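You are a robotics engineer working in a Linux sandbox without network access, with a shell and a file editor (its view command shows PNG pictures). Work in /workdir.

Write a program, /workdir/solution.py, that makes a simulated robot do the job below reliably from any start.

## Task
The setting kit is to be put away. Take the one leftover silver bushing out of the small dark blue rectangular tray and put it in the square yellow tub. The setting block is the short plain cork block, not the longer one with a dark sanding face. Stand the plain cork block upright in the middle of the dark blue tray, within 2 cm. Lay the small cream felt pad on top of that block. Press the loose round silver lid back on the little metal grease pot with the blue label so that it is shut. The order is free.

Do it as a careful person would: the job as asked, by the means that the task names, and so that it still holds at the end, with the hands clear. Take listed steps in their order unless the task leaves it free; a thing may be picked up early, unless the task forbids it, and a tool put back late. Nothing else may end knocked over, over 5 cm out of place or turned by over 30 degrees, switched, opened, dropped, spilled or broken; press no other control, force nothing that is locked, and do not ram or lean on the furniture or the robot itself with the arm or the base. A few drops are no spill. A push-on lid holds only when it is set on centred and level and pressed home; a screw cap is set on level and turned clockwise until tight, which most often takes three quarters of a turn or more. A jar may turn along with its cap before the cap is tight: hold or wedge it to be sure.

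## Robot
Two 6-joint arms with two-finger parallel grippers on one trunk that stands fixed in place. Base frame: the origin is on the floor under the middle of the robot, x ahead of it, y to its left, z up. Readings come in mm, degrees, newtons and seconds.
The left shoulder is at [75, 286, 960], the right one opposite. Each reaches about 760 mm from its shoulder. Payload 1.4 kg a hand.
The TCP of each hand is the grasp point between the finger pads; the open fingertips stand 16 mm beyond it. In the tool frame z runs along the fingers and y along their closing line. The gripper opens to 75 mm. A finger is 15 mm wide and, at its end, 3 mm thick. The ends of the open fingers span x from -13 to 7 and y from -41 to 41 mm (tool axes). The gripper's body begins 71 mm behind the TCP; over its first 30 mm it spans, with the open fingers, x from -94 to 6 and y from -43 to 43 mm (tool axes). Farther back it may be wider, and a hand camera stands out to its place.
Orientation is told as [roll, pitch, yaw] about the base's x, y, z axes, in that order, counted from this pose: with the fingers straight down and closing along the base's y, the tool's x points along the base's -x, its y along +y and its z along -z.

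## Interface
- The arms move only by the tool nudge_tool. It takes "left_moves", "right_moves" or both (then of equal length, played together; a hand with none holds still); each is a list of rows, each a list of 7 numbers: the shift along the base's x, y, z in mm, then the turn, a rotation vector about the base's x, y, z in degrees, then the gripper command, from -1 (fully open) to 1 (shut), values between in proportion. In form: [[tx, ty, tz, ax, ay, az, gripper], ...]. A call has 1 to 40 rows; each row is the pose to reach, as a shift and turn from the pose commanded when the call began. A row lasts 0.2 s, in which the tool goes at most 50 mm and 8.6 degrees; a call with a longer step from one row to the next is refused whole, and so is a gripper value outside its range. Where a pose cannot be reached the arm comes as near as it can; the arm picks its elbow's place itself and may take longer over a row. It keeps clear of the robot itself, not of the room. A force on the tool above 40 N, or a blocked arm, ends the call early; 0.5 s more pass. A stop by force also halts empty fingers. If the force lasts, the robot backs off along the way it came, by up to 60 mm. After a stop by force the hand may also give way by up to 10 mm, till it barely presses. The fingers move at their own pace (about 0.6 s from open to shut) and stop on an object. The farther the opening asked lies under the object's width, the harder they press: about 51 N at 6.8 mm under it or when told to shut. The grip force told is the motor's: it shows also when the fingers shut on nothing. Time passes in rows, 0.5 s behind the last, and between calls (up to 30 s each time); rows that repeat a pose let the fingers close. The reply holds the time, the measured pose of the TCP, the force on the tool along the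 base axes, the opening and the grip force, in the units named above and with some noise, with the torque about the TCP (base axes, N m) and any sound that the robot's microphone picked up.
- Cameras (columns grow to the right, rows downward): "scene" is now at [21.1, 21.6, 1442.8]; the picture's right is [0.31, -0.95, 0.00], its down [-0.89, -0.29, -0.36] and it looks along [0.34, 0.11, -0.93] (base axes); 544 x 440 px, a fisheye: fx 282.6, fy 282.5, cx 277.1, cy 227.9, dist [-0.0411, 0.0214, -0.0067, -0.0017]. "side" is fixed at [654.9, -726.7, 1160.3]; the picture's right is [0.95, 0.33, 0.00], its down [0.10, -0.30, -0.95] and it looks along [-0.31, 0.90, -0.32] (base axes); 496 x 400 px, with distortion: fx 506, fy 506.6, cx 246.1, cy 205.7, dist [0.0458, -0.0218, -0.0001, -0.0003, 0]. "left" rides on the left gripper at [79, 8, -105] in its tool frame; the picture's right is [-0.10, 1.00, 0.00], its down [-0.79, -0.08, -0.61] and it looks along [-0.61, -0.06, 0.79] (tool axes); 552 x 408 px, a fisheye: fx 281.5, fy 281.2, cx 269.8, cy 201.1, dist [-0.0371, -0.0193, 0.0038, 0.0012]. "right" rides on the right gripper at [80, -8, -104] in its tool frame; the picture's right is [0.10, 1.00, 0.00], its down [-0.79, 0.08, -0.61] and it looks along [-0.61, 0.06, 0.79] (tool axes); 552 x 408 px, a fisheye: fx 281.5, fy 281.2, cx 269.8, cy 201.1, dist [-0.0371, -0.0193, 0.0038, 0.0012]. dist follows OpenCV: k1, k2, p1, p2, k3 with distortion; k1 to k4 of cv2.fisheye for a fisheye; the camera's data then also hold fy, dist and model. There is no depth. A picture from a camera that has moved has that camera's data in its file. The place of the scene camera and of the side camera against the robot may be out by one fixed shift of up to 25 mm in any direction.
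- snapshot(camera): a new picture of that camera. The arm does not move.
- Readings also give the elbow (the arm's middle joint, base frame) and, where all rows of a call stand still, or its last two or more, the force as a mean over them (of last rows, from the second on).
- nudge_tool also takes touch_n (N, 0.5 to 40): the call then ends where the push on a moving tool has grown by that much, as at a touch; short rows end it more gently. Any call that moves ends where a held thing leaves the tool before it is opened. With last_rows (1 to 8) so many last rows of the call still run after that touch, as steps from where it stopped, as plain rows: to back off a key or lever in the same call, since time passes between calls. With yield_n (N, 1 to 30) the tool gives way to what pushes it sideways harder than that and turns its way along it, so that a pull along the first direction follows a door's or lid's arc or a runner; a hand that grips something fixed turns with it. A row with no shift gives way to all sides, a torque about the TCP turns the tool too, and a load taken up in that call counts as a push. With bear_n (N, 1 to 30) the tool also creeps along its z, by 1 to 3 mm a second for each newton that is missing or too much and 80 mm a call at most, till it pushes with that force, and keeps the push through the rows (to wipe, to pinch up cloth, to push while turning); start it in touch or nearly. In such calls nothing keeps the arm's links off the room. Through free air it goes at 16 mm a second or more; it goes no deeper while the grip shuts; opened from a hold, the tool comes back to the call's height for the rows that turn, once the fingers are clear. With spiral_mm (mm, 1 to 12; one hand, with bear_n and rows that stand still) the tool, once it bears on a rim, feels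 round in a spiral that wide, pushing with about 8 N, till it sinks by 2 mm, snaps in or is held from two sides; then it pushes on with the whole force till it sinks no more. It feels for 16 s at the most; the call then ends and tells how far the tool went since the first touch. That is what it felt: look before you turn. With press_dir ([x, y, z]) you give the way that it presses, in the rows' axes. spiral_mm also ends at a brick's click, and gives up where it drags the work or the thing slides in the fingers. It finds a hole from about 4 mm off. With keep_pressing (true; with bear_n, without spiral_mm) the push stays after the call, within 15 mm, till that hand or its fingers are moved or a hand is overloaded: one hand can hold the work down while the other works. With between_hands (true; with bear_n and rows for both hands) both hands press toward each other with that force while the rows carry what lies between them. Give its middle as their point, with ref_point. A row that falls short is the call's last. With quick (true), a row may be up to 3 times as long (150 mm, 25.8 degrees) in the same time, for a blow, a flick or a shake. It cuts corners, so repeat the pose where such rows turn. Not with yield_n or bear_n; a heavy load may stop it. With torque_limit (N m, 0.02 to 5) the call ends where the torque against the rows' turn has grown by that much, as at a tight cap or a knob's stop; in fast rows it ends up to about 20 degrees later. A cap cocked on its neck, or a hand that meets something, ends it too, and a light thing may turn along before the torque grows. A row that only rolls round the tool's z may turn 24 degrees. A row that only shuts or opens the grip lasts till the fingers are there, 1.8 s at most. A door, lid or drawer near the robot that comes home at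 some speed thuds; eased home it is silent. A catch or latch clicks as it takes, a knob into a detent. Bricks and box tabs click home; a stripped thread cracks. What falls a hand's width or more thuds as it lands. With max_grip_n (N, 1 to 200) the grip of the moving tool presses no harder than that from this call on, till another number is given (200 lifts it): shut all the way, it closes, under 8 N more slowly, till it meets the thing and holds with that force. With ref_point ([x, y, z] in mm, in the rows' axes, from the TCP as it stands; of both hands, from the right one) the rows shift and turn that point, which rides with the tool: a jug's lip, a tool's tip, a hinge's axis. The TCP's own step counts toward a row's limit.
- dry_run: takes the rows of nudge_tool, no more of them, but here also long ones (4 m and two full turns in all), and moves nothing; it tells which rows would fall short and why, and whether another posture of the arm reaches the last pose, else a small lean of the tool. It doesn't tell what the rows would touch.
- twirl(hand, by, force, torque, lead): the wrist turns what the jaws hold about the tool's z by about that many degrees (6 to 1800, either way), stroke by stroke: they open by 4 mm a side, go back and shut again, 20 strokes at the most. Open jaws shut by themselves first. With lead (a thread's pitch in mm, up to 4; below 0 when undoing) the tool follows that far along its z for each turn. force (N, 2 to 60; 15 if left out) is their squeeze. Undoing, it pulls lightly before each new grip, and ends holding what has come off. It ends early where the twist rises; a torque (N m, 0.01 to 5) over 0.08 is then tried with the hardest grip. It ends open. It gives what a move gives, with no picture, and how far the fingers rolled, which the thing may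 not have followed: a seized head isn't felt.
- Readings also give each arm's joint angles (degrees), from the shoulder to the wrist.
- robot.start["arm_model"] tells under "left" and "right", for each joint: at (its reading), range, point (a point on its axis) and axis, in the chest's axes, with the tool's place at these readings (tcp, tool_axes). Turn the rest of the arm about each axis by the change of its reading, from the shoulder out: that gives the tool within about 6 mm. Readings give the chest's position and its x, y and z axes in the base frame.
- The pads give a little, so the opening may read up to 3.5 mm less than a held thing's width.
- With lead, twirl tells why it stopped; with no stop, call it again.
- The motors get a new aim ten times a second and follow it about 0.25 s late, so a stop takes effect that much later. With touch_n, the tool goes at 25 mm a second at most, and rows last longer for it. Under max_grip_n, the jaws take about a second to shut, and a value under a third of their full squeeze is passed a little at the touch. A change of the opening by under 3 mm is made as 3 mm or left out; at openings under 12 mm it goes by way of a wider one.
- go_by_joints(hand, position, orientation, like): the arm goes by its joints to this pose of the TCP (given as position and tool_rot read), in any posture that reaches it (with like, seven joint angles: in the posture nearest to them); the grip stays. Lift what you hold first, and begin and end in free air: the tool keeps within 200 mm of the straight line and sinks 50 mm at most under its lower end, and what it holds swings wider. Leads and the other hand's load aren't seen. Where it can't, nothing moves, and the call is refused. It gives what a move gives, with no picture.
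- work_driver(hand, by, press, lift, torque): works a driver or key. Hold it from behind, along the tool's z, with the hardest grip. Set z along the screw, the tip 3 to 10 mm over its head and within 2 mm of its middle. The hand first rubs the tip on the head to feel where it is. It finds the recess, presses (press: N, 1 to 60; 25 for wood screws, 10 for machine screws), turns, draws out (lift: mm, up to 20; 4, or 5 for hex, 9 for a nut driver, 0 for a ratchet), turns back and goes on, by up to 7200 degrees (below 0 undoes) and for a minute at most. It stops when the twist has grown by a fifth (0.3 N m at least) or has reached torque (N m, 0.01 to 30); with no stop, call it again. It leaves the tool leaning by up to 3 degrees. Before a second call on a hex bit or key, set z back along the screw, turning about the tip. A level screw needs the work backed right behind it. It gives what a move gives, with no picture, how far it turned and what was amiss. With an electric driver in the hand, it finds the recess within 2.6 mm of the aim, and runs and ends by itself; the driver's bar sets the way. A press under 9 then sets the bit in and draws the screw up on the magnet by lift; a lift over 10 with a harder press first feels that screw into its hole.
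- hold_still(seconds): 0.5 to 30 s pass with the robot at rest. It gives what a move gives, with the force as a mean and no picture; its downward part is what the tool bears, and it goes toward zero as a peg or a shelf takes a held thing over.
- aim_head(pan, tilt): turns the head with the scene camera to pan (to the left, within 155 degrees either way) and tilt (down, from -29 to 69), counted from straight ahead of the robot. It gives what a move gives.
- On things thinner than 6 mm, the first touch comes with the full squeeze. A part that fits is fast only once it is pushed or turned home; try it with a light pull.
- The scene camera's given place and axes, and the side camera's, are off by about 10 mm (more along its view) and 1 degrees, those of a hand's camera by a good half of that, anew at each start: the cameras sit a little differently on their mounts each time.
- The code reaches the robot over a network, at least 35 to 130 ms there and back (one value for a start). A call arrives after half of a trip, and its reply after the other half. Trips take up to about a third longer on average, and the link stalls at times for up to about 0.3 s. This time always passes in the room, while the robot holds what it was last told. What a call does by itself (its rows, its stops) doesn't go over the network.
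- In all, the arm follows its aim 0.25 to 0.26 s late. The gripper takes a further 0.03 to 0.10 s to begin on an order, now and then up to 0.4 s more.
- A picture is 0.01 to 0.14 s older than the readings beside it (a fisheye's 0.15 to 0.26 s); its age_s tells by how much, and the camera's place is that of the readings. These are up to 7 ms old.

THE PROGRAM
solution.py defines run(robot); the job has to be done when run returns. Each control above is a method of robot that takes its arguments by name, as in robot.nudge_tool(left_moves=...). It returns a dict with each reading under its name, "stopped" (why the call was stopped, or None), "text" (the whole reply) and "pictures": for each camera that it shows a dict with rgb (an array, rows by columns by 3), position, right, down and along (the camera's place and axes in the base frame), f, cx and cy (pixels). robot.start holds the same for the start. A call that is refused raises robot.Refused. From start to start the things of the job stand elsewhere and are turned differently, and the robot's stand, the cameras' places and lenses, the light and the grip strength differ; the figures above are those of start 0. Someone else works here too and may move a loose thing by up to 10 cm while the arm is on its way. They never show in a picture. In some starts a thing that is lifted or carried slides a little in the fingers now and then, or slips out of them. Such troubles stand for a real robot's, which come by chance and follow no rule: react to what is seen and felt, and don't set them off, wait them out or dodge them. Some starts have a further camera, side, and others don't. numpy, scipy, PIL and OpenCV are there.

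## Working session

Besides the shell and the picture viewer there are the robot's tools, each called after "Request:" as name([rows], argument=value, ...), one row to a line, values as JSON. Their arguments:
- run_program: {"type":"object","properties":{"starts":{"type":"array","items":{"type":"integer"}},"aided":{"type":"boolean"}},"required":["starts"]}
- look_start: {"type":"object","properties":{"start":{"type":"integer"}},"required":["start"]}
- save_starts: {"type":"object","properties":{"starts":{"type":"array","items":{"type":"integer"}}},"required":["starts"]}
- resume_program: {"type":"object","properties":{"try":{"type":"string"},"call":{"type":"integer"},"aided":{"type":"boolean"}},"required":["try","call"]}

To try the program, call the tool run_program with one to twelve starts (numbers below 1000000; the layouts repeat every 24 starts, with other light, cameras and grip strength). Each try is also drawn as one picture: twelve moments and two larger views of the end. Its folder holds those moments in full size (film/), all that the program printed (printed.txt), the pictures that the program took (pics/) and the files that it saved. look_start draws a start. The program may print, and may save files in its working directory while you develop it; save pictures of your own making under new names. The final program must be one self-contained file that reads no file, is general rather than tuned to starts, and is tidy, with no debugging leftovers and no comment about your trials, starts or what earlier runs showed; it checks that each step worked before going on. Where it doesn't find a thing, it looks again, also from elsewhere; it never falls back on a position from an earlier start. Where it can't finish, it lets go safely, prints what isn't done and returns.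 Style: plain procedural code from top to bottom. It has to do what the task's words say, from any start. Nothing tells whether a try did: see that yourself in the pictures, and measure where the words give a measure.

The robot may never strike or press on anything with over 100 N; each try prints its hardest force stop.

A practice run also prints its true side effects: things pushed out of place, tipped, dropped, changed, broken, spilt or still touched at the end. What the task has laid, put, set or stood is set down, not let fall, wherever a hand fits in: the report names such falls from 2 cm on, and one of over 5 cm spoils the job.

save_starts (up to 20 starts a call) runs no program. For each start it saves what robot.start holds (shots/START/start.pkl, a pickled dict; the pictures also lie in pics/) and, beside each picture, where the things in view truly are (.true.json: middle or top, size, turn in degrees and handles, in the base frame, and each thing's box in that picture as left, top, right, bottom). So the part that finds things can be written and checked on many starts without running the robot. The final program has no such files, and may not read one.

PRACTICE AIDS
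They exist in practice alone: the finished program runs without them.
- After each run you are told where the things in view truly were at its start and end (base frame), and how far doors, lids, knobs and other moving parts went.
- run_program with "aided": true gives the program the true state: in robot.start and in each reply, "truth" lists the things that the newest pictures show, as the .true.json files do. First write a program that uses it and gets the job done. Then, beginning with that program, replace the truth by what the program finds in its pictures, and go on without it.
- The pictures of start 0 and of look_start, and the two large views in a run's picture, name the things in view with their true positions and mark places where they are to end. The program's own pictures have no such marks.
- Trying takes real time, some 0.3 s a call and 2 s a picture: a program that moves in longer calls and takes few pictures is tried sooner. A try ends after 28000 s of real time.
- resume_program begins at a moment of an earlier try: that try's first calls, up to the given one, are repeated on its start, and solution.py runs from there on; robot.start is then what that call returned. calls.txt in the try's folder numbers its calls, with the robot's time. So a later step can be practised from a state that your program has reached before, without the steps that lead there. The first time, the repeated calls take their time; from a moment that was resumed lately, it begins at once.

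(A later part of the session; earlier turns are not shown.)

```bash
cd /workdir && sed -n 420,830p solution.py
```

```text
            first, second = shots[a]["pose"], shots[b]["pose"]
            reach = rays @ first[:3, :3].T
            reach *= (BENCH_Z - first[2, 3]) / reach[:, 2:]
            sight = first[:3, 3] + reach - second[:3, 3]
            length = np.linalg.norm(sight, axis=1)[:, None, None]
            across = crosses @ second[:3, :3].T / length
            miss = across @ sight[..., None]
            across -= miss * sight[:, None] / length ** 2
            slide = across @ (np.eye(3) - (reach / reach[:, 2:])[..., None] * UP)
            rates = np.concatenate([-slide @ skew(reach), slide, across @ skew(sight), -across], 2).reshape(-1, 12)
            weight = np.repeat(1 / (3 + 3 * np.sum(miss ** 2, (1, 2)) / tolerance ** 2), 2)
            both = np.r_[6 * a:6 * a + 6, 6 * b:6 * b + 6]
            normal[np.ix_(both, both)] += rates.T * weight @ rates
            slope[both] -= rates.T @ (weight * miss.ravel())
        errors += np.linalg.solve(normal, slope)
        for shot, error, pull in zip(shots, errors.reshape(-1, 6), (prior @ errors).reshape(-1, 6)):
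            shot.update(error=error.copy(), pull=pull, pose=stepped(shot["as read"], error))


def partners(shots, shot, hand):
    """The numbers of this hand's other shots that share wood with the shot, from the most to the least."""
    overlaps = {i: np.sum(other["wood"][::4, ::4] & shot["wood"][::4, ::4]) for i, other in enumerate(shots)
                if other["hand"] == hand and other is not shot}
    return [i for i in sorted(overlaps, key=overlaps.get, reverse=True) if overlaps[i] > 300]


def link(chart, pairs, reach, tolerances=(16, 8, 4, 2, 2, 2)):
    """Matches the grain in these pairs of shots, within so many mm, and adjusts the chart to it."""
    for pair in pairs:
        shots = [chart["shots"][i] for i in pair]
        for shot in shots:
            if np.abs(step_between(shot["laid"], shot["pose"]) * [250, 250, 250, 1, 1, 1]).max() > 1.5:
                flatten_grain(shot)
        rays, crosses = match_grain(*shots, reach)
        chart["matches"].pop(pair, None)
        if len(rays) > 3:
            chart["matches"][pair] = rays, crosses
    adjust(chart, tolerances)


def register(arm, view):
    """Adds a shot of the bench, from a view, to the chart. The shot comes to hold the view's true pose."""
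    chart, joints, tool = arm["chart"], view["joints"], view["tool"]
    shots, count = chart["shots"], len(chart["shots"])
    shot = {**bare_wood(view), **error_terms(arm, joints, tool), "as read": tool @ arm["mount"],
            "pose": true_pose(arm, joints, tool) @ arm["mount"]}
    shot["error"] = step_between(shot["as read"], shot["pose"])
    shots.append(shot)
    row = np.hstack([kinship(shot, other) for other in shots])
    chart["kinship"] = np.block([[chart["kinship"], row[:, :-6].T], [row]])
    flatten_grain(shot)
    for reach in ((8, 6),) if chart["joined"] else ((16, 14), (8, 4)):
        own = partners(shots, shot, arm["hand"])
        others = partners(shots, shot, arm["other"]["hand"])[:1] if chart["joined"] else []
        link(chart, [(i, count) for i in {*own[:2], *own[2::3][:2], *{count - 1} & {*own}, *others}], reach)
    shot["matched"] = any(pair[1] == count for pair in chart["matches"])
    return shot


def join_hands(chart):
    """Brings the two hands' shots into one frame by the grain that both have seen."""
    shots = chart["shots"]
    pairs = [(i, j) for j, shot in enumerate(shots) if shot["hand"] == "left" for i in partners(shots, shot, "right")[:2]]
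    link(chart, pairs, (32, 32), (400, 200, 100, 50, 25, 12, 6, 3))
    link(chart, pairs, (8, 6))
    chart["joined"] = True


def new_arm(robot, hand, chart, things):
    """All that is known of one arm. Both arms share the chart of the bench and the things' poses."""
    model = robot.start["arm_model"][hand]
    axes = np.array(model["axis"])[JOINTS]
    arm = {"robot": robot, "hand": hand, "side": 1 if hand == "left" else -1, "chart": chart, "things": things,
           "chest": np.array(robot.start["chest position"]), "home joints": np.array(model["at"]),
           "home": frame(model["tcp"], Rotation.from_matrix(np.array(model["tool_axes"]).T).as_matrix()),
           "axes": axes / np.linalg.norm(axes, axis=1, keepdims=True), "points": np.array(model["point"])[JOINTS],
           "ends": np.array(model["range"])[JOINTS], "mount": np.eye(4), "opening": 75, "load": None, "snapped": False,
           "failures": []}
    arm["ends"][2, 0], arm["ends"][3, 1] = LEAST_BEND, MOST_WRIST
    arm["drift at home"] = forward(arm, model["at"])[1] * np.radians(1) * np.c_[[0, 0, 0, 1, 1, 1]]
    note(arm, robot.start)
    arm["aim"] = arm["tool"]
    return arm


def new_arms(robot):
    chart, things = {"shots": [], "matches": {}, "kinship": np.zeros((0, 0)), "joined": False}, {}
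    right, left = (new_arm(robot, hand, chart, things) for hand in ("right", "left"))
    right["other"], left["other"] = left, right
    return [right, left]


def note(arm, reply):
    hand = arm["hand"]
    arm.update(tool=read_pose(reply, hand), joints=np.array(reply[hand + "_joint angles"]),
               width=reply[hand + "_gripper_width"], snapped=arm["snapped"] or "snap" in str(reply.get("heard")))


def hand_pose(arm):
    return true_pose(arm, arm["joints"], arm["tool"])


def girth(name, held):
    """A thing's width between the fingers."""
    return np.ptp(carried(held, ring(*SHAPES[name][-1]))[:, 1])


def holding(arm):
    return arm["width"] > arm["load width"] - 3


# ---------------------------------------------------------------- finding things

def upright(point, yaw=0):
    return frame(point, turn("z", yaw))


def likeness(colours, name):
    """From 0 to 1, how like the thing's own these colours are."""
    bright, green, blue = np.moveaxis(colours, -1, 0)
    off = (np.stack([bright, green - 0.55 * blue, blue], -1) - COLOURS[name][0]) / COLOURS[name][1]
    return 1 / (1 + ((off ** 2).sum(-1) / 2.5) ** 3)


def without(view, things):
    """A copy of the view with these things masked."""
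    view = dict(view, free=view["free"].copy())
    for name, pose in things.items():
        if (pose[:3, 3] - view["pose"][:3, 3]) @ view["pose"][:3, 2] > 30:
            hide(view, carried(pose, solid(name)))
    return view


def in_sight(view, name, pose, share=0.45):
    """Whether the view shows enough of a thing at this pose, near and steeply enough to fit it."""
    sight = view["pose"][:3, 3] - pose[:3, 3]
    distance = np.linalg.norm(sight)
    if distance > (240 if name == "bushing" else 400) or sight[2] < distance * (0.3 if distance < 180 else 0.38):
        return False
    return sample(view["free"], edge_pixels(view, name, pose)[1]).mean() > share


def rating(view, name, pose):
    """From 0 to 1, how well a thing at this pose accounts for the edges and the colour seen there."""
    patch = np.vstack([spaced(ring(*SHAPES[name][-1]), 20) * part for part in ([0.45, 0.45, 1], [0.8, 0.8, 1], [0.8, 0.8, 0.4])])
    if name == "pot":
        facing = carried(np.linalg.inv(pose), view["pose"][:3, 3])
        patch = np.vstack([ring(30, 30, 15, z) for z in (8, 13, 18)])
        patch = patch[patch[:, :2] @ facing[:2] > 9 * np.linalg.norm(facing[:2])]
    pixels = project(view, carried(pose, patch))
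    free = sample(view["free"], pixels) + 0.01
    colour = np.average(likeness(sample(view["smooth"], pixels), name), weights=free)
    support = edge_support(view, *edge_pixels(view, name, pose)[1:3], 2)[0]
    mirrors_tray = name == "bushing" and pose[2, 3] > BENCH_Z + 1
    return support * np.clip(0.4 + 1.2 * colour, 0.8 if mirrors_tray else 0, 1)


def track(view, name, pose, distance=12):
    """The pose near the one expected that fits the view best."""
    round_one = name in ROUND
    pose = coarse_fit(view, name, pose, grid(distance, 1.5), [0] if round_one else [-8, -4, 0, 4, 8])
    return fine_fit(view, name, pose, [0, 0, 0 if round_one else 10, 10, 10, 0])["pose"]


def guesses(view, name, base):
    """Poses on the bench, or on a base, where edges run like the thing's rim, in colours like its own."""
    if name == "bushing" and base is not None:
        return [base @ upright([x, y, 0]) for x in range(-30, 31, 12) for y in range(-18, 19, 12)]
    (length, width, radius, top), foot = max(SHAPES[name]), BENCH_Z if base is None else base[2, 3]
    plane = BENCH[::2, ::2] + np.float32((foot + top - BENCH_Z) * UP)
    pixels, sight = project(view, plane), view["pose"][:3, 3] - plane
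    free = sample(view["free"], pixels) * (np.linalg.norm(sight, axis=-1) < 420)
    flat = sample(view["smooth"], pixels)
    down, across = np.gradient(flat * CONTRAST, axis=(0, 1))
    edges = ((down + 1j * across) ** 2).sum(-1) * free
    edges /= np.maximum(np.abs(edges), 0.02 ** 2)
    colour = blur(likeness(flat, name) * free, width / (2 if name == "pot" else 7))
    colour = np.minimum(1, 0.1 + colour * (15 if name == "pot" else 1.6))
    if base is not None:
        colour *= np.linalg.norm(plane[..., :2] - base[:2, 3], axis=-1) < 30
    yaws, matches = range(0, 1 if name in ROUND else 90 if length == width else 180, 10), []
    for yaw in yaws:
        rim = spaced(ring(length, width, radius, 0), 96) @ turn("z", yaw).T @ [0.5, 0.5j, 0]
        along, mould = np.gradient(rim), np.zeros((61, 61), np.complex64)
        np.add.at(mould, (np.int32(30.5 + rim.real), np.int32(30.5 + rim.imag)), -np.conj(along / np.abs(along)) ** 2)
        matches.append(fftconvolve(edges, mould / 96, "same").real * colour)
    merit = np.float32(np.max(matches, 0))
    peaks = np.argwhere((merit == cv2.dilate(merit, np.ones((11, 11)))) & (merit > 0.12))
    peaks = sorted(map(tuple, peaks), key=merit.__getitem__, reverse=True)[:4]
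    return [upright([*plane[peak][:2], foot], yaws[np.argmax([match[peak] for match in matches])]) for peak in peaks]


def fits(view, name, base):
    poses = [track(view, name, guess, 6) for guess in guesses(view, name, base)]
    return [(rating(view, name, pose), pose) for pose in poses]


def levels(things, name):
    """Where a thing may stand, on the bench or on its base: the base's top, the things to mask, the rating needed."""
    others = {other: pose for other, pose in things.items() if other != name}
    base, height = BASES.get(name, (None, 0))
    if base not in others:
        return [(None, others, SURE[name])]
    aside = {other: pose for other, pose in others.items() if apart(pose, others[base]) > 30}
    return [(None, others, SURE[name]),
            (shifted(others[base], height * UP), aside, SURE_IN_TRAY if base == "tray" else SURE[name])]


def find(views, name, things, beaten=0):
    """The pose of a thing that fits one of the views best, or None. It has to beat a rating, and its lookalike."""
    best, most = None, 0
    for base, masks, sure in levels(things, name):
        for view in [without(view, masks) for view in views]:
            found = [fit for fit in fits(view, name, base) if fit[0] > sure and in_sight(view, name, fit[1], 0.7)]
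            rivals = fits(view, LOOKALIKES[name], base) if found and name in LOOKALIKES else []
            for score, pose in found:
                least = max([sure, beaten] + [rival for rival, at in rivals if apart(at, pose) < 60])
                merit = (score - least) / np.linalg.norm(view["pose"][:3, 3] - pose[:3, 3])
                if merit > most:
                    best, most = pose, merit
    return best


def hiding(view, things, name):
    """The things that may stand before this one in the view."""
    def distance(other):
        return np.linalg.norm(things[other][:3, 3] + HEIGHTS[other] * UP - view["pose"][:3, 3])

    return {other: pose for other, pose in things.items() if distance(other) < distance(name)
            and not (other == "tray" and apart(pose, things[name]) < 38)}


def notice(view, things, wanted):
    """Brings the things' poses up to date from a view, and tells which it shows. It seeks those that may have left."""
    ratings, seen = dict.fromkeys(wanted, 0), set()
    for name, pose in things.items():
        clear = without(view, hiding(view, things, name))
        shows = in_sight(clear, name, pose)
        if shows or name in wanted:
            pose = track(clear, name, pose)
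            ratings[name] = rating(clear, name, pose)
            if shows and ratings[name] > (0.65 if name not in wanted else 0.4 if name in PALE else 0.5):
                things[name] = pose
                seen.add(name)
    for name in [name for name in COLOURS if name in ratings]:
        if ratings[name] < (0.95 if name in wanted else 0.7 if name in TARGETS.values() else 0):
            pose = find([view], name, things, ratings[name] + 0.03)
            if pose is not None and (name in wanted or apart(pose, things[name]) < 130):
                things[name] = pose
                seen.add(name)
    return seen


# ---------------------------------------------------------------- moving

def leaning(yaw, lean):
    """Tool axes: fingers down, leant away from the camera, and turned about the upright."""
    return turn("z", yaw) @ turn("y", -lean) @ FINGERS_DOWN


def azimuth(arm, point):
    return np.degrees(np.arctan2(*(point - arm["points"][0])[1::-1]))


def wrapped(degrees):
    return (degrees + 180) % 360 - 180


def twist_of(arm, pose):
    """How far the hand is turned from pointing along its arm."""
    return wrapped(yaw_of(pose @ frame(0, FINGERS_DOWN)) - azimuth(arm, pose[:3, 3]))


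def aim_for(arm, goal):
    """The pose and joint angles to be read when the tool truly is at the goal, and the degrees to spare."""
    heading, twist = azimuth(arm, goal[:3, 3]), twist_of(arm, goal)
    aim, joints = goal, np.array([-arm["side"] * heading, 55, 0, 65, 45, 90, arm["side"] * twist])
    for _ in range(3):
        aim = stepped(aim, step_between(true_pose(arm, joints, aim), goal))
        joints, spare = inverse(arm, aim, joints)
        if spare < -20:
            break
    return aim, joints, spare


def eased(arm, aims, pace):
    """One pose a row through the aims, at most about pace mm a row, starting and ending gently."""
    poses, joints, marks = [arm["aim"], *aims], inverse(arm, arm["aim"], arm["joints"])[0], [0]
    steps = [step_between(start, end) for start, end in zip(poses, poses[1:])]
    for step, aim in zip(steps, aims):
        before, joints = joints, inverse(arm, aim, joints)[0]
        marks.append(marks[-1] + 1e-6 + max(np.linalg.norm(step[3:]), 6 * np.degrees(np.linalg.norm(step[:3])),
                                            7 * np.abs(joints - before)[:4].max()) / pace)
    count = int(1.6 * marks[-1]) + 3
    places = np.interp((1 - np.cos(np.linspace(0, np.pi, count + 1)[1:-1])) / 2 * marks[-1], marks, range(len(marks)))
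    return [stepped(poses[int(place)], steps[int(place)] * (place % 1)) for place in places] + [aims[-1]] * 2


def aim_here(arm, reply):
    """Commands the pose that is read, since a row that falls short leaves the commanded pose unknown."""
    hand = arm["hand"]
    note(arm, arm["robot"].go_by_joints(hand=hand, position=reply[hand + "_position"], orientation=reply[hand + "_tool_rot"],
                                        like=reply[hand + "_joint angles"]))


def send(arm, aims, pace=40, **options):
    """Aims at these poses (as read) in turn, with the opening asked. Tells whether all the rows ran.

    A hand that has lost its load stays where it is.
    """
    poses, grip = eased(arm, aims, pace), float(np.clip(1 - arm["opening"] / 37.5, -1, 1))
    for first in range(0, len(poses), 40):
        if arm["load"] and not holding(arm):
            return False
        steps = [step_between(arm["aim"], pose) for pose in poses[first:first + 40]]
        rows = [[*map(float, step[3:]), *map(float, np.degrees(step[:3])), grip] for step in steps]
        try:
            reply = arm["robot"].nudge_tool(**{arm["hand"] + "_moves": rows}, **options)
            note(arm, reply)
            fell_short = "out of reach" in reply["text"]
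            arm["aim"] = arm["tool"] if fell_short or reply["stopped"] else stepped(arm["aim"], steps[-1])
            if fell_short:
                aim_here(arm, reply)
        except arm["robot"].Refused:
            return False
        if fell_short or reply["stopped"]:
            return False
    return True


def joint_lag(arm):
    """By how many degrees the joints trail their aim, and their turn and shift of the tool per degree."""
    rates = forward(arm, arm["joints"])[1] * np.radians(1)
    return np.linalg.solve(rates, step_between(arm["tool"], arm["aim"])), rates


def missed_by(arm, goal):
    step = step_between(hand_pose(arm), goal)
    return max(np.linalg.norm(step[3:]), 2 * np.degrees(np.linalg.norm(step[:3])) - 1)


def reach(arm, goal, within=3.0, pace=25, tries=5):
    """Goes straight to a true pose, leading each joint by its friction. Tells by how many mm it missed."""
    for attempt in range(tries):
        if missed_by(arm, goal) < within:
            break
        step = step_between(hand_pose(arm), goal)
        lag, rates = joint_lag(arm)
        need = np.linalg.solve(rates, step)
        if attempt == 0:
            lag = np.clip(lag, -1.4 * FRICTION, 1.4 * FRICTION)
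        lag += np.tanh(need / 0.25) * np.maximum(0, FRICTION * 0.8 ** attempt - lag * np.sign(need))
        start = stepped(arm["tool"], rates @ lag)
        if not send(arm, [start, stepped(start, step)], pace if attempt == 0 else min(pace, 8)):
            break
    return missed_by(arm, goal)


def press(arm, newtons):
    """Bears straight down with about this force where the hand is, by the joints' springiness."""
    rates = forward(arm, arm["joints"])[1]
    aim = stepped(arm["tool"], rates @ (rates[5] * -newtons / 1000 / STIFFNESS))
    return send(arm, [aim], 8)


def grip(arm, opening, **options):
    arm["opening"] = opening
    return send(arm, [arm["aim"]], **options)


def finger_points(opening):
    edges = [line for lines in finger_edges(opening, np.arange(16, -71, -3.0)) for line in lines]
    return np.vstack(edges + [(edges[i] + edges[i + 2]) / 2 for i in (0, 3)])


def hand_points(opening):
    """Points on the fingers and their tips' way in, the gripper's body, the camera and its stalk, in tool axes."""
    closing = np.vstack([finger_points(max(6, opening - less)) for less in (10, 20)])
    body = np.stack(np.meshgrid(np.linspace(-96, 8, 7), np.linspace(-45, 45, 6), [-71, -101]), -1).reshape(-1, 3)
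    camera = [grid(1, 1, 3) * [16, 24, 16] + [x, 0, z] for x, z in ((79, -105), (45, -120), (20, -125))]
    return np.vstack([finger_points(opening), closing[closing[:, 2] > 6], body, *camera])


def clearance(things, points, but):
    """The least distance from the points to the things. The tray and the tub are only walls."""
    least = 99.0
    for name, pose in things.items():
        if name not in but:
            local, rings = (points - pose[:3, 3]) @ pose[:3, :3], np.array(SHAPES[name])
            length, width, radius = (np.interp(local[:, 2], rings[:, 3], rings[:, i]) for i in range(3))
            out = np.abs(local[:, :2]) - np.c_[length / 2 - radius, width / 2 - radius]
            beside = np.linalg.norm(np.maximum(out, 0), axis=1) + np.minimum(out.max(1), 0) - radius
            if name in ("tray", "tub"):
                beside = np.abs(beside + 1) - 1
            gaps = np.c_[beside, local[:, 2] - HEIGHTS[name]]
            least = min(least, np.min(np.linalg.norm(np.maximum(gaps, 0), axis=1) + np.minimum(gaps.max(1), 0)))
    return least


def lift_for(arm, pose, height):
    """The shift upward that brings the hand and its load from this pose to above that height."""
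    points = hand_points(arm["width"])
    if arm["load"]:
        points = np.vstack([points, carried(arm["held"], solid(arm["load"]))])
    return UP * max(0, height - carried(pose, points)[:, 2].min())


def raised(arm, pose, height):
    """The pose lifted clear of that height, on a slant towards the shoulder where the joints' ends ask for it."""
    lift, inward = lift_for(arm, pose, height), turn("z", azimuth(arm, pose[:3, 3])) @ [-1, 0, 0]
    poses = [shifted(pose, lift + slant * lift[2] * inward) for slant in (0, 0.15, 0.3, 0.45, 0.6)]
```

```bash
cd /workdir && sed -n 830,1234p solution.py
```

```text
    poses = [shifted(pose, lift + slant * lift[2] * inward) for slant in (0, 0.15, 0.3, 0.45, 0.6)]
    return next((pose for pose in poses if aim_for(arm, pose)[2] > -2), poses[-1])


def swept(arm, goal):
    """Poses, each as read and true, on the way that the joints take to a true pose."""
    way = [(joints, forward(arm, joints)[0]) for joints in np.linspace(arm["joints"], aim_for(arm, goal)[1], 7)]
    return [(tool, true_pose(arm, joints, tool)) for joints, tool in way]


def swing(arm, goal, within):
    """Rises above all that stands near the way, swings over by the joints and comes down to a true pose."""
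    way = swept(arm, goal)
    height = 35 + max([BENCH_Z + 15] + [pose[2, 3] + HEIGHTS[name] for name, pose in arm["things"].items()
                                        if min(apart(pose, at) for _, at in way) < 140])
    start, over = (raised(arm, pose, height) for pose in (hand_pose(arm), goal))
    if aim_for(arm, over)[2] < -6 or reach(arm, start, 10) > 15:
        return False
    if not send(arm, [shifted(tool, lift_for(arm, pose, height)) for tool, pose in swept(arm, over)[1:]]):
        return False
    return reach(arm, over, 10) < 15 and reach(arm, goal, within) < within + 6


def park(arm):
    """Takes the hand out of the way, to the near corner on its own side."""
    rest = frame([270, 410 * arm["side"], 940], leaning(25 * arm["side"], 0))
    return apart(hand_pose(arm), rest) < 40 or swing(arm, rest, 15) or swing(arm, rest, 15)


def travel(arm, goal, within=4.0):
    return park(arm["other"]) and swing(arm, goal, within)


# ---------------------------------------------------------------- looking

def snap(arm):
    view = view_of(arm["robot"].snapshot(camera=arm["hand"])["pictures"][arm["hand"]])
    view.update(hand=arm["hand"], tool=arm["tool"], joints=arm["joints"], width=arm["width"])
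    return view


def place_view(arm, view):
    """Masks the hand in a view and adds the view to the calibration."""
    hide_hand(view, view["pose"] @ np.linalg.inv(arm["mount"]), view["width"])
    return register(arm, view)


def look(arm, *wanted):
    """Takes a picture, and another if its grain fits no earlier one. Tells which things it shows."""
    for _ in range(2):
        view = snap(arm)
        shot = place_view(arm, view)
        view["pose"] = shot["pose"]
        if shot["matched"]:
            break
        note(arm, arm["robot"].hold_still(seconds=1))
    if arm["load"]:
        view = without(view, {arm["load"]: hand_pose(arm) @ arm["held"]})
    return notice(view, arm["things"], wanted)


def look_from(arm, name, point, yaw):
    """Looks for a thing from above this point, if the arm reaches there. Tells whether it was found."""
    poses = [frame([*point[:2], 875], leaning(yaw, lean)) for lean in (10, 25, 40)]
    pose = next((pose for pose in poses if aim_for(arm, shifted(pose, 20 * UP))[2] > 5), None)
    return pose is not None and travel(arm, shifted(pose, lift_for(arm, pose, 855)), 10) and name in look(arm, name)


def look_round(arm, name, place):
    """Looks for a thing from above this place and from all round it. Tells whether it was found."""
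    heading = azimuth(arm, place)
    views = (0, 0, 0), (55, 40, 0), (-55, 40, 0), (0, -80, 0), (0, 30, 110), (0, 30, -110), (0, 120, 0)
    return any(look_from(arm, name, place + turn("z", heading) @ [ahead, aside, 0], heading + twist)
               for twist, ahead, aside in views)


def nearest(arms, pose):
    return min(arms, key=lambda arm: np.linalg.norm(pose[:3, 3] - arm["points"][0]))


def locate(arms, name):
    """Makes sure that a thing's pose is known, if need be by looking over the whole bench with these arms."""
    things = arms[0]["things"]
    if name == "bushing" and name not in things and locate(arms, "tray"):
        look_round(nearest(arms, things["tray"]), name, things["tray"][:3, 3])
    return name in things or any(look_from(arm, name, [x, y * arm["side"]], yaw * arm["side"] + twist)
                                 for arm in arms for twist in (-30, 30) for x, y, _, yaw, _ in SURVEY)


def survey(arm):
    """Views of the arm's side of the bench from several postures, each with its shot. They calibrate the arm."""
    poses = [frame([x, y * arm["side"], z], leaning(yaw * arm["side"], lean)) for x, y, z, yaw, lean in SURVEY]
    views = [snap(arm) for pose in poses if travel(arm, pose, 15)]
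    mounts = [camera_mount(view, view["tool"]) for view in views]
    arm["mount"] = stepped(mounts[0], np.median([step_between(mounts[0], mount) for mount in mounts], axis=0))
    return [(view, place_view(arm, view)) for view in views]


def take_stock(arms):
    """Surveys the bench with both arms and notes where the things are."""
    taken, things = [pair for arm in arms for pair in survey(arm)], arms[0]["things"]
    join_hands(arms[0]["chart"])
    views = [dict(view, pose=shot["pose"]) for view, shot in taken]
    for name in COLOURS:
        pose = find(views, name, things)
        if pose is not None:
            things[name] = pose
    for name in ("tub", "tray", "pot", "block", "pad", "lid"):
        locate(arms, name)


# ---------------------------------------------------------------- choosing hand and grasp

def backed(pose, rise):
    """The pose drawn up by so much, and back along the middle of the fingers' wedge where that leans."""
    lean = np.arccos(np.clip(-pose[2, 2], -1, 1))
    return shifted(pose, rise * (UP - np.r_[pose[:2, 2], 0] / (np.sin(lean) + 1e-9) * np.tan(max(0, lean - WEDGE / 2))))


def best_pose(arm, options, opening, but, gap):
    """Of (cost, pose) options, the cheapest that is clear of the things and in reach. Poses that failed cost more."""
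    points, rated, best = hand_points(opening), [], (np.inf, None)
    for cost, pose in options:
        twist = twist_of(arm, pose)
        if abs(twist) < 110 and np.linalg.norm((pose[:3, 3] - arm["points"][0])[:2]) < 740:
            room = clearance(arm["things"], carried(pose, points), but)
            if room > gap:
                cost += 6 * sum(near(pose, failed, 20, 35) for failed in arm["failures"])
                rated.append((cost + (twist / 70) ** 2 + (max(0, gap + 6 - room) / 2) ** 2, pose))
    for cost, pose in sorted(rated, key=lambda option: option[0]):
        if cost >= best[0]:
            break
        spare = aim_for(arm, backed(pose, max(70, 885 - pose[2, 3])))[2]
        spare = min(spare, aim_for(arm, pose)[2]) if spare > 2 else spare
        cost += (max(0, 12 - spare) / 4) ** 2
        if spare > 2 and cost < best[0]:
            best = cost, pose
    return best


def grasps(name, pose):
    """Groups of (cost, tool pose) options; after any grasp of a group the thing can be set down alike."""
    groups = {}
    for lean in (10, 0, 20, 30, 40):
        for yaw in range(0, 360, 15 if name in ROUND else 90):
            axes = leaning(yaw_of(pose) + yaw, lean)
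            lowest = min(axes[2] @ [x, 0, 16] for x in (FINGER[0, 1], FINGER_BACK))
            grasp = frame(pose[:3, 3] + [*-(axes @ GRASPS[name]["middle"])[:2], GRASPS[name]["tips"] - lowest], axes)
            cost = ((lean - 8) / 15) ** 2 + (0 if name in ROUND or yaw % 180 == 0 else GRASPS[name]["crosswise"])
            groups.setdefault({"bushing": 0, "lid": lean}.get(name, (lean, yaw)), []).append((cost, grasp))
    return groups.values()


def spots(things, name, held):
    """(cost, tool pose) options that set a thing, held like this, in its place."""
    target = things[TARGETS[name]]
    if name == "bushing":
        return tub_spots(target)
    turns = {"lid": range(0, 360, 15), "block": [a + b for a in (0, 180) for b in (0, -9, 9, -18, 18)],
             "pad": range(0, 360, 15)}[name]
    return [(0 if name == "lid" else (wrapped(2 * yaw) / 40) ** 2,
             upright(target[:3, 3] + SEATS[name] * UP, yaw_of(target) + yaw) @ np.linalg.inv(held)) for yaw in turns]


def tub_spots(tub):
    """The finger wedge centred in the tub's mouth, as deep as may be, so that the bushing hardly falls."""
    options = []
    for lean in range(15, 65, 5):
        points = finger_points(14) @ leaning(0, lean).T
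        lowest = points[:, 2].min()
        for depth in range(44, 19, -3):
            inside = points[points[:, 2] < lowest + depth + 4, 0]
            pose = frame([-(inside.min() + inside.max()) / 2, 0, HEIGHTS["tub"] - depth - lowest], leaning(0, lean))
            cost = ((46 - depth) / 5) ** 2 + ((lean - 22) / 25) ** 2
            options += [(cost, tub @ upright(0, side + yaw) @ pose) for side in (0, 90, 180, 270) for yaw in (0, 15, -15, 30, -30)]
    return options


def opening_for(name, held):
    return min(75, girth(name, held) + 22)


def best_spot(arm, name, held):
    options = spots(arm["things"], name, held)
    if name == "bushing":
        return best_pose(arm, options, 14, {name}, 3.5)
    return best_pose(arm, options, opening_for(name, held), {name, "block"} if name == "pad" else {name}, 2)


def plan(arms, name):
    """The arm and the thing's pose in its tool axes that suit both taking it and setting it down, or None."""
    pose, best, choice = arms[0]["things"][name], np.inf, None
    for arm in arms:
        for options in grasps(name, pose):
            opening = opening_for(name, np.linalg.inv(options[0][1]) @ pose)
            cost, grasp = best_pose(arm, options, opening, {name}, 2)
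            if cost < best:
                held = np.linalg.inv(grasp) @ pose
                cost += best_spot(arm, name, held)[0]
                if cost < best:
                    best, choice = cost, (arm, held)
    return choice


# ---------------------------------------------------------------- taking and setting down

def stayed(arm, name, planned):
    """Tells whether a thing shows about where it was when the move was planned. If it doesn't show, seeks it."""
    things = arm["things"]
    if name in look(arm, name):
        return near(planned, things[name], 15)
    if not look_round(arm, name, planned[:3, 3]):
        del things[name]
    return False


def in_place(things, name, within):
    target = TARGETS[name]
    return name in things and target in things and np.linalg.norm(
        things[name][:3, 3] - things[target][:3, 3] - SEATS[name] * UP) < within


def withdraw(arm):
    goal = backed(hand_pose(arm), np.clip(890 - hand_pose(arm)[2, 3], 0, 65))
    return any(reach(arm, goal, 8, pace, 3) < 15 for pace in (15, 8, 8))


def let_go(arm, opening):
    """Opens the fingers and draws the hand back up, clear of what it held."""
    arm["load"] = None
    grip(arm, opening, max_grip_n=200)
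    withdraw(arm)


def touch_down(arm, goal):
    """Comes down till the fingers or the load bear lightly. Tells whether that is where it should be."""
    reach(arm, shifted(goal, -UP), 1.0, 6, 1)
    press(arm, 5)
    press(arm, 1.5)
    return apart(hand_pose(arm), goal) < 8 and missed_by(arm, goal) < 16


def take(arm, name, held):
    """Picks a thing up, checking on the way down that it is still there. Tells whether the fingers shut on it."""
    things, planned = arm["things"], arm["things"][name]
    clear, opening = HEIGHTS[name] - GRASPS[name]["tips"], opening_for(name, held)

    def grasp(rise):
        return shifted(things[name] @ np.linalg.inv(held), rise * UP)

    def as_planned():
        return stayed(arm, name, planned) and clearance(things, carried(grasp(0), hand_points(opening)), {name}) > 1.5

    arm["opening"] = opening
    if not travel(arm, grasp(60)) or not as_planned():
        return False
    if reach(arm, grasp(clear + 9), 2) > 6 or not as_planned():
        return False
    flat = GRASPS[name]["tips"] == 0 and planned[2, 3] < BENCH_Z + 1
    if reach(arm, grasp(clear + 4), 2, 8) > 5 or reach(arm, grasp(3 if flat else 0), 1.0, 6, 4) > 4:
        return False
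    if flat:
        touch_down(arm, grasp(0))
    grip(arm, 0, max_grip_n=GRASPS[name]["squeeze"])
    if abs(arm["width"] - girth(name, held)) > 4.5:
        let_go(arm, opening)
        return False
    look(arm)
    arm.update({"load": name, "load width": arm["width"], "taken at": hand_pose(arm),
                "held": np.linalg.inv(hand_pose(arm)) @ things.pop(name)})
    arm["held"][1, 3] = 0
    reach(arm, shifted(hand_pose(arm), 30 * UP), 8, 12)
    return True


def fetch(arms, name):
    """The arm that has taken the thing, or None. An arm that finds it elsewhere than expected follows it."""
    arm, things = None, arms[0]["things"]
    for _ in range(4):
        if not (locate(arms, TARGETS[name]) and locate(arms, name)):
            break
        choice = (arm and plan([arm], name)) or plan(arms, name)
        if choice is None:
            look_round(nearest(arms, things[name]), name, things.pop(name)[:3, 3])
            return None
        arm, held = choice
        grasp = things[name] @ np.linalg.inv(held)
        if take(arm, name, held):
            return arm
        arm["failures"].append(grasp)
    return None


def seat_lid(arm, goal):
    """Lowers the lid onto the pot and presses till it snaps home or tips away. Tells whether it snapped."""
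    arm["snapped"] = False
    reach(arm, shifted(goal, 9 * UP), 0.7, 4, 6)
    reach(arm, shifted(goal, 2 * UP), 0.7, 3, 1)
    centred = apart(hand_pose(arm), goal) < 2.5
    for force in (3, 5, 7, 9, 12, 15, 18, 21):
        if centred and not arm["snapped"] and hand_pose(arm)[2, 3] > goal[2, 3] - 7:
            press(arm, force)
    press(arm, 1)
    return arm["snapped"]


def release(arm):
    let_go(arm, 14 if arm["load"] == "bushing" else opening_for(arm["load"], arm["held"]))


def bring(arm, name, spot):
    """Carries the load to just over the spot, which follows its target. Gives where the spot is then, or None."""
    things, target = arm["things"], TARGETS[name]
    planned = things[target]

    def goal(rise):
        pose = things[target] @ np.linalg.inv(planned) @ spot
        return backed(pose, rise) if name == "bushing" else shifted(pose, rise * UP)

    if not travel(arm, goal({"bushing": 75, "pad": 60}.get(name, 40))):
        return None
    if not holding(arm) or not stayed(arm, target, planned) or (name == "pad" and not in_place(things, "block", 30)):
        return None
    if reach(arm, goal(50 if name == "bushing" else 15), 2, 12) > 6 or not holding(arm):
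        return None
    look(arm, target)
    return goal(0) if near(planned, things[target], 15) else None


def lower(arm, name, goal):
    """Lowers the load into its place. Tells whether it may be let go."""
    if name == "lid":
        return seat_lid(arm, goal)
    if name == "bushing":
        lowered = reach(arm, backed(goal, 15), 3, 8, 3) < 10 and reach(arm, goal, 3, 8, 3) < 12
        return lowered or (not holding(arm) and apart(hand_pose(arm), arm["things"]["tub"]) < 22)
    return touch_down(arm, goal) and holding(arm)


def leave(arm, name):
    """Lets the load go in its place. Tells whether it has come to rest there."""
    things, pose = arm["things"], hand_pose(arm) @ arm["held"]
    release(arm)
    if name != "bushing":
        things[name] = upright([*pose[:2, 3], things[TARGETS[name]][2, 3] + SEATS[name]], yaw_of(pose))
    if name in ("block", "pad"):
        stayed(arm, name, things[name])
        return in_place(things, name, 14)
    return True


def give_up_load(arm):
    """Puts the load back where it was taken, and looks where it is now, or where it has fallen."""
    name = arm["load"]
    if holding(arm) and any(travel(arm, shifted(arm["taken at"], 30 * UP), within) for within in (4, 8, 12)):
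        reach(arm, shifted(arm["taken at"], 12 * UP), 2, 8)
        touch_down(arm, arm["taken at"])
    place = hand_pose(arm)[:3, 3]
    release(arm)
    look_round(arm, name, place)


def deliver(arm, name):
    """Puts the load in its place, or else back. Tells whether it has come to rest in its place."""
    for _ in range(4):
        spot = best_spot(arm, name, arm["held"])[1] if holding(arm) and locate([arm], TARGETS[name]) else None
        if spot is None:
            break
        goal = bring(arm, name, spot)
        if goal is not None and lower(arm, name, goal):
            return leave(arm, name)
        if holding(arm):
            arm["failures"].append(spot)
        if goal is not None:
            withdraw(arm)
            break
    give_up_load(arm)
    return name in ("block", "pad") and in_place(arm["things"], name, 14)


def run(robot):
    arms = new_arms(robot)
    things, lifted, done, tries = arms[0]["things"], set(), set(), dict.fromkeys(TARGETS, 6)
    take_stock(arms)
    while True:
        if not in_place(things, "block", 30) and "pad" not in done:
            done.discard("block")
        waiting = {"block": "bushing" not in lifted or ("bushing" in things and things["bushing"][2, 3] > BENCH_Z + 1),
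                   "pad": "block" not in done}
        name = next((name for name in TARGETS if name not in done and tries[name] > 0 and not waiting.get(name)), None)
        if name is None:
            break
        arm = fetch(arms, name)
        if arm is None:
            tries[name] -= 1 if name in things else 3
            continue
        tries[name] -= 1
        lifted.add(name)
        if deliver(arm, name):
            done.add(name)
    for arm in arms:
        park(arm)
    for name in TARGETS:
        if name not in done:
            print(f"not done: the {name} is not in its place at the {TARGETS[name]}")
```

Request:
run_program(starts=[100,101,102,103,104,105,106,107], aided=false)

```text
start 100: the program ran to its end; ended at 318 s after 149 calls; force stops 0; side effects: none; picture: runs/024_start100/film.png
truly, at the start (base frame, mm): tuner bushing middle [387.0, 100.0, 775.0], turned -132.0 degrees; parts tub middle [643.0, -153.0, 795.0], turned -163.0 degrees; plain cork block middle [468.0, -261.0, 782.0], turned 54.0 degrees; bit tray middle [380.0, 89.0, 769.0], turned 166.0 degrees; felt pad middle [465.0, -100.0, 762.0], turned -74.0 degrees; grease pot middle [462.0, 97.0, 776.0], turned -176.0 degrees; lid middle [470.0, 230.0, 765.0], turned -90.0 degrees
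truly, at the end (base frame, mm): tuner bushing middle [661.0, -170.0, 769.0], turned -105.0 degrees; parts tub middle [642.0, -154.0, 795.0], turned -163.0 degrees; plain cork block middle [377.0, 90.0, 790.0], turned 87.0 degrees; bit tray middle [379.0, 89.0, 769.0], turned 166.0 degrees; felt pad middle [380.0, 92.0, 815.0], turned 4.0 degrees; grease pot middle [462.0, 97.0, 776.0], turned -176.0 degrees; lid middle [462.0, 97.0, 792.0], turned -109.0 degrees; guitar pick middle [633.0, 434.0, 761.0], turned -40.0 degrees; guitar pick middle [631.0, 308.0, 761.0], turned 60.0 degrees; guitar pick middle [648.0, 491.0, 761.0], turned -90.0 degrees; guitar pick middle [659.0, 378.0, 761.0], turned 10.0 degrees; sanding block middle [670.0, -330.0, 773.0], turned -20.0 degrees; cross screwdriver middle [650.0, -560.0, 775.0], turned -82.0 degrees

start 101: the program ran to its end; ended at 295 s after 137 calls; force stops 0; side effects: none; picture: runs/024_start101/film.png
truly, at the start (base frame, mm): tuner bushing middle [456.0, -10.0, 775.0], turned 142.0 degrees; parts tub middle [576.0, -235.0, 795.0], turned 99.0 degrees; plain cork block middle [337.0, -206.0, 782.0], turned 31.0 degrees; bit tray middle [445.0, -4.0, 769.0], turned 80.0 degrees; felt pad middle [476.0, -313.0, 762.0], turned -136.0 degrees; grease pot middle [415.0, 122.0, 776.0], turned 82.0 degrees; lid middle [420.0, 180.0, 765.0], turned -90.0 degrees; guitar pick middle [581.0, 258.0, 761.0], turned 60.0 degrees; guitar pick middle [583.0, 384.0, 761.0], turned -40.0 degrees; guitar pick middle [609.0, 328.0, 761.0], turned 10.0 degrees; guitar pick middle [598.0, 441.0, 761.0], turned -90.0 degrees; sanding block middle [620.0, -380.0, 773.0], turned -20.0 degrees
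truly, at the end (base frame, mm): tuner bushing middle [574.0, -236.0, 771.0], turned 163.0 degrees; parts tub middle [576.0, -235.0, 795.0], turned 99.0 degrees; plain cork block middle [444.0, -5.0, 790.0], turned 159.0 degrees; bit tray middle [445.0, -4.0, 769.0], turned 80.0 degrees; felt pad middle [446.0, 0.0, 815.0], turned -104.0 degrees; grease pot middle [414.0, 122.0, 776.0], turned 82.0 degrees; lid middle [414.0, 122.0, 792.0], turned -41.0 degrees; guitar pick middle [583.0, 384.0, 761.0], turned -40.0 degrees; guitar pick middle [581.0, 258.0, 761.0], turned 60.0 degrees; sanding block middle [620.0, -380.0, 773.0], turned -20.0 degrees; guitar pick middle [609.0, 328.0, 761.0], turned 10.0 degrees; cross screwdriver middle [600.0, -610.0, 775.0], turned -82.0 degrees; guitar jack plug middle [680.0, 378.0, 767.0], turned 177.0 degrees

start 102: the program ran to its end; ended at 313 s after 147 calls; force stops 0; side effects: none; picture: runs/024_start102/film.png
truly, at the start (base frame, mm): tuner bushing middle [452.0, 16.0, 775.0], turned -151.0 degrees; parts tub middle [702.0, -227.0, 795.0], turned 81.0 degrees; plain cork block middle [378.0, -207.0, 782.0], turned -65.0 degrees; bit tray middle [442.0, 8.0, 769.0], turned 147.0 degrees; felt pad middle [538.0, -236.0, 762.0], turned -55.0 degrees; grease pot middle [510.0, 101.0, 776.0], turned 54.0 degrees; lid middle [520.0, 230.0, 765.0], turned -90.0 degrees
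truly, at the end (base frame, mm): tuner bushing middle [720.0, -233.0, 773.0], turned 139.0 degrees; parts tub middle [701.0, -229.0, 795.0], turned 81.0 degrees; plain cork block middle [443.0, 14.0, 790.0], turned -110.0 degrees; bit tray middle [442.0, 8.0, 769.0], turned 147.0 degrees; felt pad middle [444.0, 15.0, 815.0], turned -3.0 degrees; grease pot middle [510.0, 101.0, 776.0], turned 53.0 degrees; lid middle [510.0, 101.0, 792.0], turned -107.0 degrees
truly, parts that move: amp tone knob turns from 0 (shut) to 300 (open) degrees: 150 at the start, 150 to 150 on the way, 150 at the end

start 103: the program ran to its end; ended at 290 s after 135 calls; force stops 0; side effects: none; picture: runs/024_start103/film.png
truly, at the start (base frame, mm): tuner bushing middle [357.0, -53.0, 775.0], turned 164.0 degrees; parts tub middle [568.0, -84.0, 795.0], turned -87.0 degrees; plain cork block middle [502.0, -297.0, 782.0], turned -140.0 degrees; bit tray middle [344.0, -52.0, 769.0], turned 102.0 degrees; felt pad middle [539.0, -158.0, 762.0], turned 32.0 degrees; grease pot middle [398.0, 41.0, 776.0], turned 61.0 degrees; lid middle [470.0, 230.0, 765.0], turned -90.0 degrees; sanding block middle [670.0, -330.0, 773.0], turned -20.0 degrees
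truly, at the end (base frame, mm): tuner bushing middle [567.0, -86.0, 771.0], turned 179.0 degrees; parts tub middle [568.0, -84.0, 795.0], turned -87.0 degrees; plain cork block middle [342.0, -52.0, 790.0], turned 1.0 degrees; bit tray middle [344.0, -52.0, 769.0], turned 102.0 degrees; felt pad middle [342.0, -48.0, 815.0], turned 96.0 degrees; grease pot middle [399.0, 40.0, 776.0], turned 61.0 degrees; guitar pick middle [631.0, 308.0, 761.0], turned 60.0 degrees; lid middle [399.0, 40.0, 792.0], turned -108.0 degrees; guitar pick middle [659.0, 378.0, 761.0], turned 10.0 degrees; cross screwdriver middle [650.0, -560.0, 775.0], turned -82.0 degrees; sanding block middle [670.0, -330.0, 773.0], turned -20.0 degrees

start 104: the program ran to its end; ended at 310 s after 145 calls; force stops 0; side effects: none; picture: runs/024_start104/film.png
truly, at the start (base frame, mm): tuner bushing middle [332.0, 53.0, 775.0], turned 15.0 degrees; parts tub middle [545.0, -139.0, 795.0], turned 3.0 degrees; plain cork block middle [390.0, -344.0, 782.0], turned -67.0 degrees; bit tray middle [343.0, 58.0, 769.0], turned -47.0 degrees; felt pad middle [509.0, -294.0, 762.0], turned -146.0 degrees; grease pot middle [501.0, 2.0, 776.0], turned 54.0 degrees; lid middle [420.0, 180.0, 765.0], turned -90.0 degrees; sanding block middle [620.0, -380.0, 773.0], turned -20.0 degrees
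truly, at the end (base frame, mm): tuner bushing middle [539.0, -139.0, 771.0], turned -24.0 degrees; parts tub middle [545.0, -139.0, 795.0], turned 3.0 degrees; plain cork block middle [341.0, 57.0, 790.0], turned 30.0 degrees; bit tray middle [343.0, 58.0, 769.0], turned -47.0 degrees; felt pad middle [342.0, 57.0, 815.0], turned -65.0 degrees; grease pot middle [502.0, 1.0, 776.0], turned 54.0 degrees; guitar pick middle [583.0, 384.0, 761.0], turned -40.0 degrees; guitar pick middle [598.0, 441.0, 761.0], turned -90.0 degrees; sanding block middle [620.0, -380.0, 773.0], turned -20.0 degrees; guitar pick middle [581.0, 258.0, 761.0], turned 60.0 degrees; guitar pick middle [609.0, 328.0, 761.0], turned 10.0 degrees; cross screwdriver middle [600.0, -610.0, 775.0], turned -82.0 degrees; guitar jack plug middle [680.0, 378.0, 767.0], turned 177.0 degrees

start 105: the program ran to its end; ended at 297 s after 145 calls; force stops 0; side effects: none; picture: runs/024_start105/film.png
truly, at the start (base frame, mm): tuner bushing middle [421.0, -89.0, 775.0], turned 18.0 degrees; parts tub middle [589.0, -197.0, 795.0], turned -160.0 degrees; plain cork block middle [401.0, -308.0, 782.0], turned 25.0 degrees; bit tray middle [432.0, -83.0, 769.0], turned -44.0 degrees; felt pad middle [483.0, -246.0, 762.0], turned 97.0 degrees; grease pot middle [489.0, 129.0, 776.0], turned 95.0 degrees; lid middle [420.0, 180.0, 765.0], turned -90.0 degrees; guitar pick middle [581.0, 258.0, 761.0], turned 60.0 degrees; guitar pick middle [583.0, 384.0, 761.0], turned -40.0 degrees; guitar pick middle [609.0, 328.0, 761.0], turned 10.0 degrees; guitar pick middle [598.0, 441.0, 761.0], turned -90.0 degrees; sanding block middle [620.0, -380.0, 773.0], turned -20.0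 degrees
truly, at the end (base frame, mm): tuner bushing middle [595.0, -195.0, 771.0], turned -10.0 degrees; parts tub middle [589.0, -197.0, 795.0], turned -160.0 degrees; plain cork block middle [431.0, -83.0, 790.0], turned 46.0 degrees; bit tray middle [432.0, -83.0, 769.0], turned -44.0 degrees; felt pad middle [432.0, -83.0, 815.0], turned -39.0 degrees; grease pot middle [491.0, 129.0, 776.0], turned 95.0 degrees; guitar pick middle [583.0, 384.0, 761.0], turned -40.0 degrees; guitar pick middle [598.0, 441.0, 761.0], turned -90.0 degrees; lid middle [491.0, 129.0, 792.0], turned -91.0 degrees; guitar pick middle [581.0, 258.0, 761.0], turned 60.0 degrees; guitar pick middle [609.0, 328.0, 761.0], turned 10.0 degrees; sanding block middle [620.0, -380.0, 773.0], turned -20.0 degrees; cross screwdriver middle [600.0, -610.0, 775.0], turned -82.0 degrees; guitar jack plug middle [680.0, 378.0, 767.0], turned 177.0 degrees

start 106: the program ran to its end; ended at 301 s after 141 calls; force stops 0; side effects: none; picture: runs/024_start106/film.png
truly, at the start (base frame, mm): tuner bushing middle [299.0, -43.0, 775.0], turned 76.0 degrees; parts tub middle [571.0, -137.0, 795.0], turned 88.0 degrees; plain cork block middle [298.0, -129.0, 782.0], turned -159.0 degrees; bit tray middle [300.0, -30.0, 769.0], turned 14.0 degrees; felt pad middle [466.0, -216.0, 762.0], turned 77.0 degrees; grease pot middle [363.0, 52.0, 776.0], turned -154.0 degrees; lid middle [420.0, 180.0, 765.0], turned -90.0 degrees
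truly, at the end (base frame, mm): tuner bushing middle [573.0, -137.0, 771.0], turned -29.0 degrees; parts tub middle [571.0, -137.0, 795.0], turned 88.0 degrees; plain cork block middle [299.0, -31.0, 790.0], turned 105.0 degrees; bit tray middle [300.0, -30.0, 769.0], turned 14.0 degrees; felt pad middle [299.0, -28.0, 815.0], turned 21.0 degrees; grease pot middle [364.0, 51.0, 776.0], turned -154.0 degrees; guitar pick middle [583.0, 384.0, 761.0], turned -40.0 degrees; guitar pick middle [598.0, 441.0, 761.0], turned -90.0 degrees; guitar pick middle [581.0, 258.0, 761.0], turned 60.0 degrees; sanding block middle [620.0, -380.0, 773.0], turned -20.0 degrees; guitar pick middle [609.0, 328.0, 761.0], turned 10.0 degrees; lid middle [364.0, 51.0, 792.0], turned -120.0 degrees; cross screwdriver middle [600.0, -610.0, 775.0], turned -82.0 degrees; guitar jack plug middle [680.0, 378.0, 767.0], turned 177.0 degrees
truly, parts that move: amp gain knob turns from 0 (shut) to 300 (open) degrees: 90 at the start, 90 to 90 on the way, 90 at the end; amp tone knob turns from 0 (shut) to 300 (open) degrees: 150 at the start, 150 to 150 on the way, 150 at the end

start 107: the program ran to its end; ended at 280 s after 137 calls; force stops 0; side effects: none; picture: runs/024_start107/film.png
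truly, at the start (base frame, mm): tuner bushing middle [347.0, -78.0, 775.0], turned -140.0 degrees; parts tub middle [551.0, -216.0, 795.0], turned 59.0 degrees; plain cork block middle [424.0, -188.0, 782.0], turned 53.0 degrees; bit tray middle [339.0, -87.0, 769.0], turned 158.0 degrees; felt pad middle [405.0, -271.0, 762.0], turned 47.0 degrees; grease pot middle [306.0, 30.0, 776.0], turned -147.0 degrees; lid middle [420.0, 130.0, 765.0], turned -90.0 degrees; guitar pick middle [583.0, 334.0, 761.0], turned -40.0 degrees; guitar pick middle [581.0, 208.0, 761.0], turned 60.0 degrees; guitar pick middle [609.0, 278.0, 761.0], turned 10.0 degrees; guitar pick middle [598.0, 391.0, 761.0], turned -90.0 degrees; sanding block middle [620.0, -430.0, 773.0], turned -20.0 degrees
truly, at the end (base frame, mm): tuner bushing middle [553.0, -217.0, 769.0], turned 48.0 degrees; parts tub middle [551.0, -216.0, 795.0], turned 59.0 degrees; plain cork block middle [338.0, -87.0, 790.0], turned 75.0 degrees; bit tray middle [339.0, -87.0, 769.0], turned 158.0 degrees; felt pad middle [337.0, -87.0, 815.0], turned -10.0 degrees; grease pot middle [306.0, 31.0, 776.0], turned -147.0 degrees; guitar pick middle [583.0, 334.0, 761.0], turned -40.0 degrees; guitar pick middle [598.0, 391.0, 761.0], turned -90.0 degrees; sanding block middle [620.0, -430.0, 773.0], turned -20.0 degrees; guitar pick middle [609.0, 278.0, 761.0], turned 10.0 degrees; lid middle [306.0, 31.0, 792.0], turned -105.0 degrees; guitar pick middle [581.0, 208.0, 761.0], turned 60.0 degrees; cross screwdriver middle [600.0, -660.0, 775.0], turned -82.0 degrees
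truly, parts that move: guitar bass knob turns from 0 (shut) to 300 (open) degrees: 300 at the start, 300 to 300 on the way, 300 at the end
```

```bash
cd /workdir; for d in runs/024_*; do echo "$d: printed $(wc -c < $d/printed.txt) bytes: $(head -c 300 $d/printed.txt); snaps: $(grep -c -i 'heard.*snap' $d/calls.txt)"; done; ls runs/024_start100 runs/024_start100/film; head -5 runs/024_start100/calls.txt | cut -c1-250
```

```text
runs/024_start100: printed 0 bytes: ; snaps: 0
runs/024_start101: printed 0 bytes: ; snaps: 0
runs/024_start102: printed 0 bytes: ; snaps: 0
runs/024_start103: printed 0 bytes: ; snaps: 0
runs/024_start104: printed 0 bytes: ; snaps: 0
runs/024_start105: printed 0 bytes: ; snaps: 0
runs/024_start106: printed 0 bytes: ; snaps: 0
runs/024_start107: printed 0 bytes: ; snaps: 0
runs/024_start100:
calls.txt
film
film.png
pics
printed.txt
solution.py

runs/024_start100/film:
00_0s.png
01_20s.png
02_43s.png
03_82s.png
04_99s.png
05_121s.png
06_138s.png
07_168s.png
08_200s.png
09_237s.png
10_281s.png
11_318s.png
1 5.2 s nudge_tool
2 8.8 s nudge_tool
3 8.9 s snapshot
4 13.0 s nudge_tool
5 13.1 s snapshot
```

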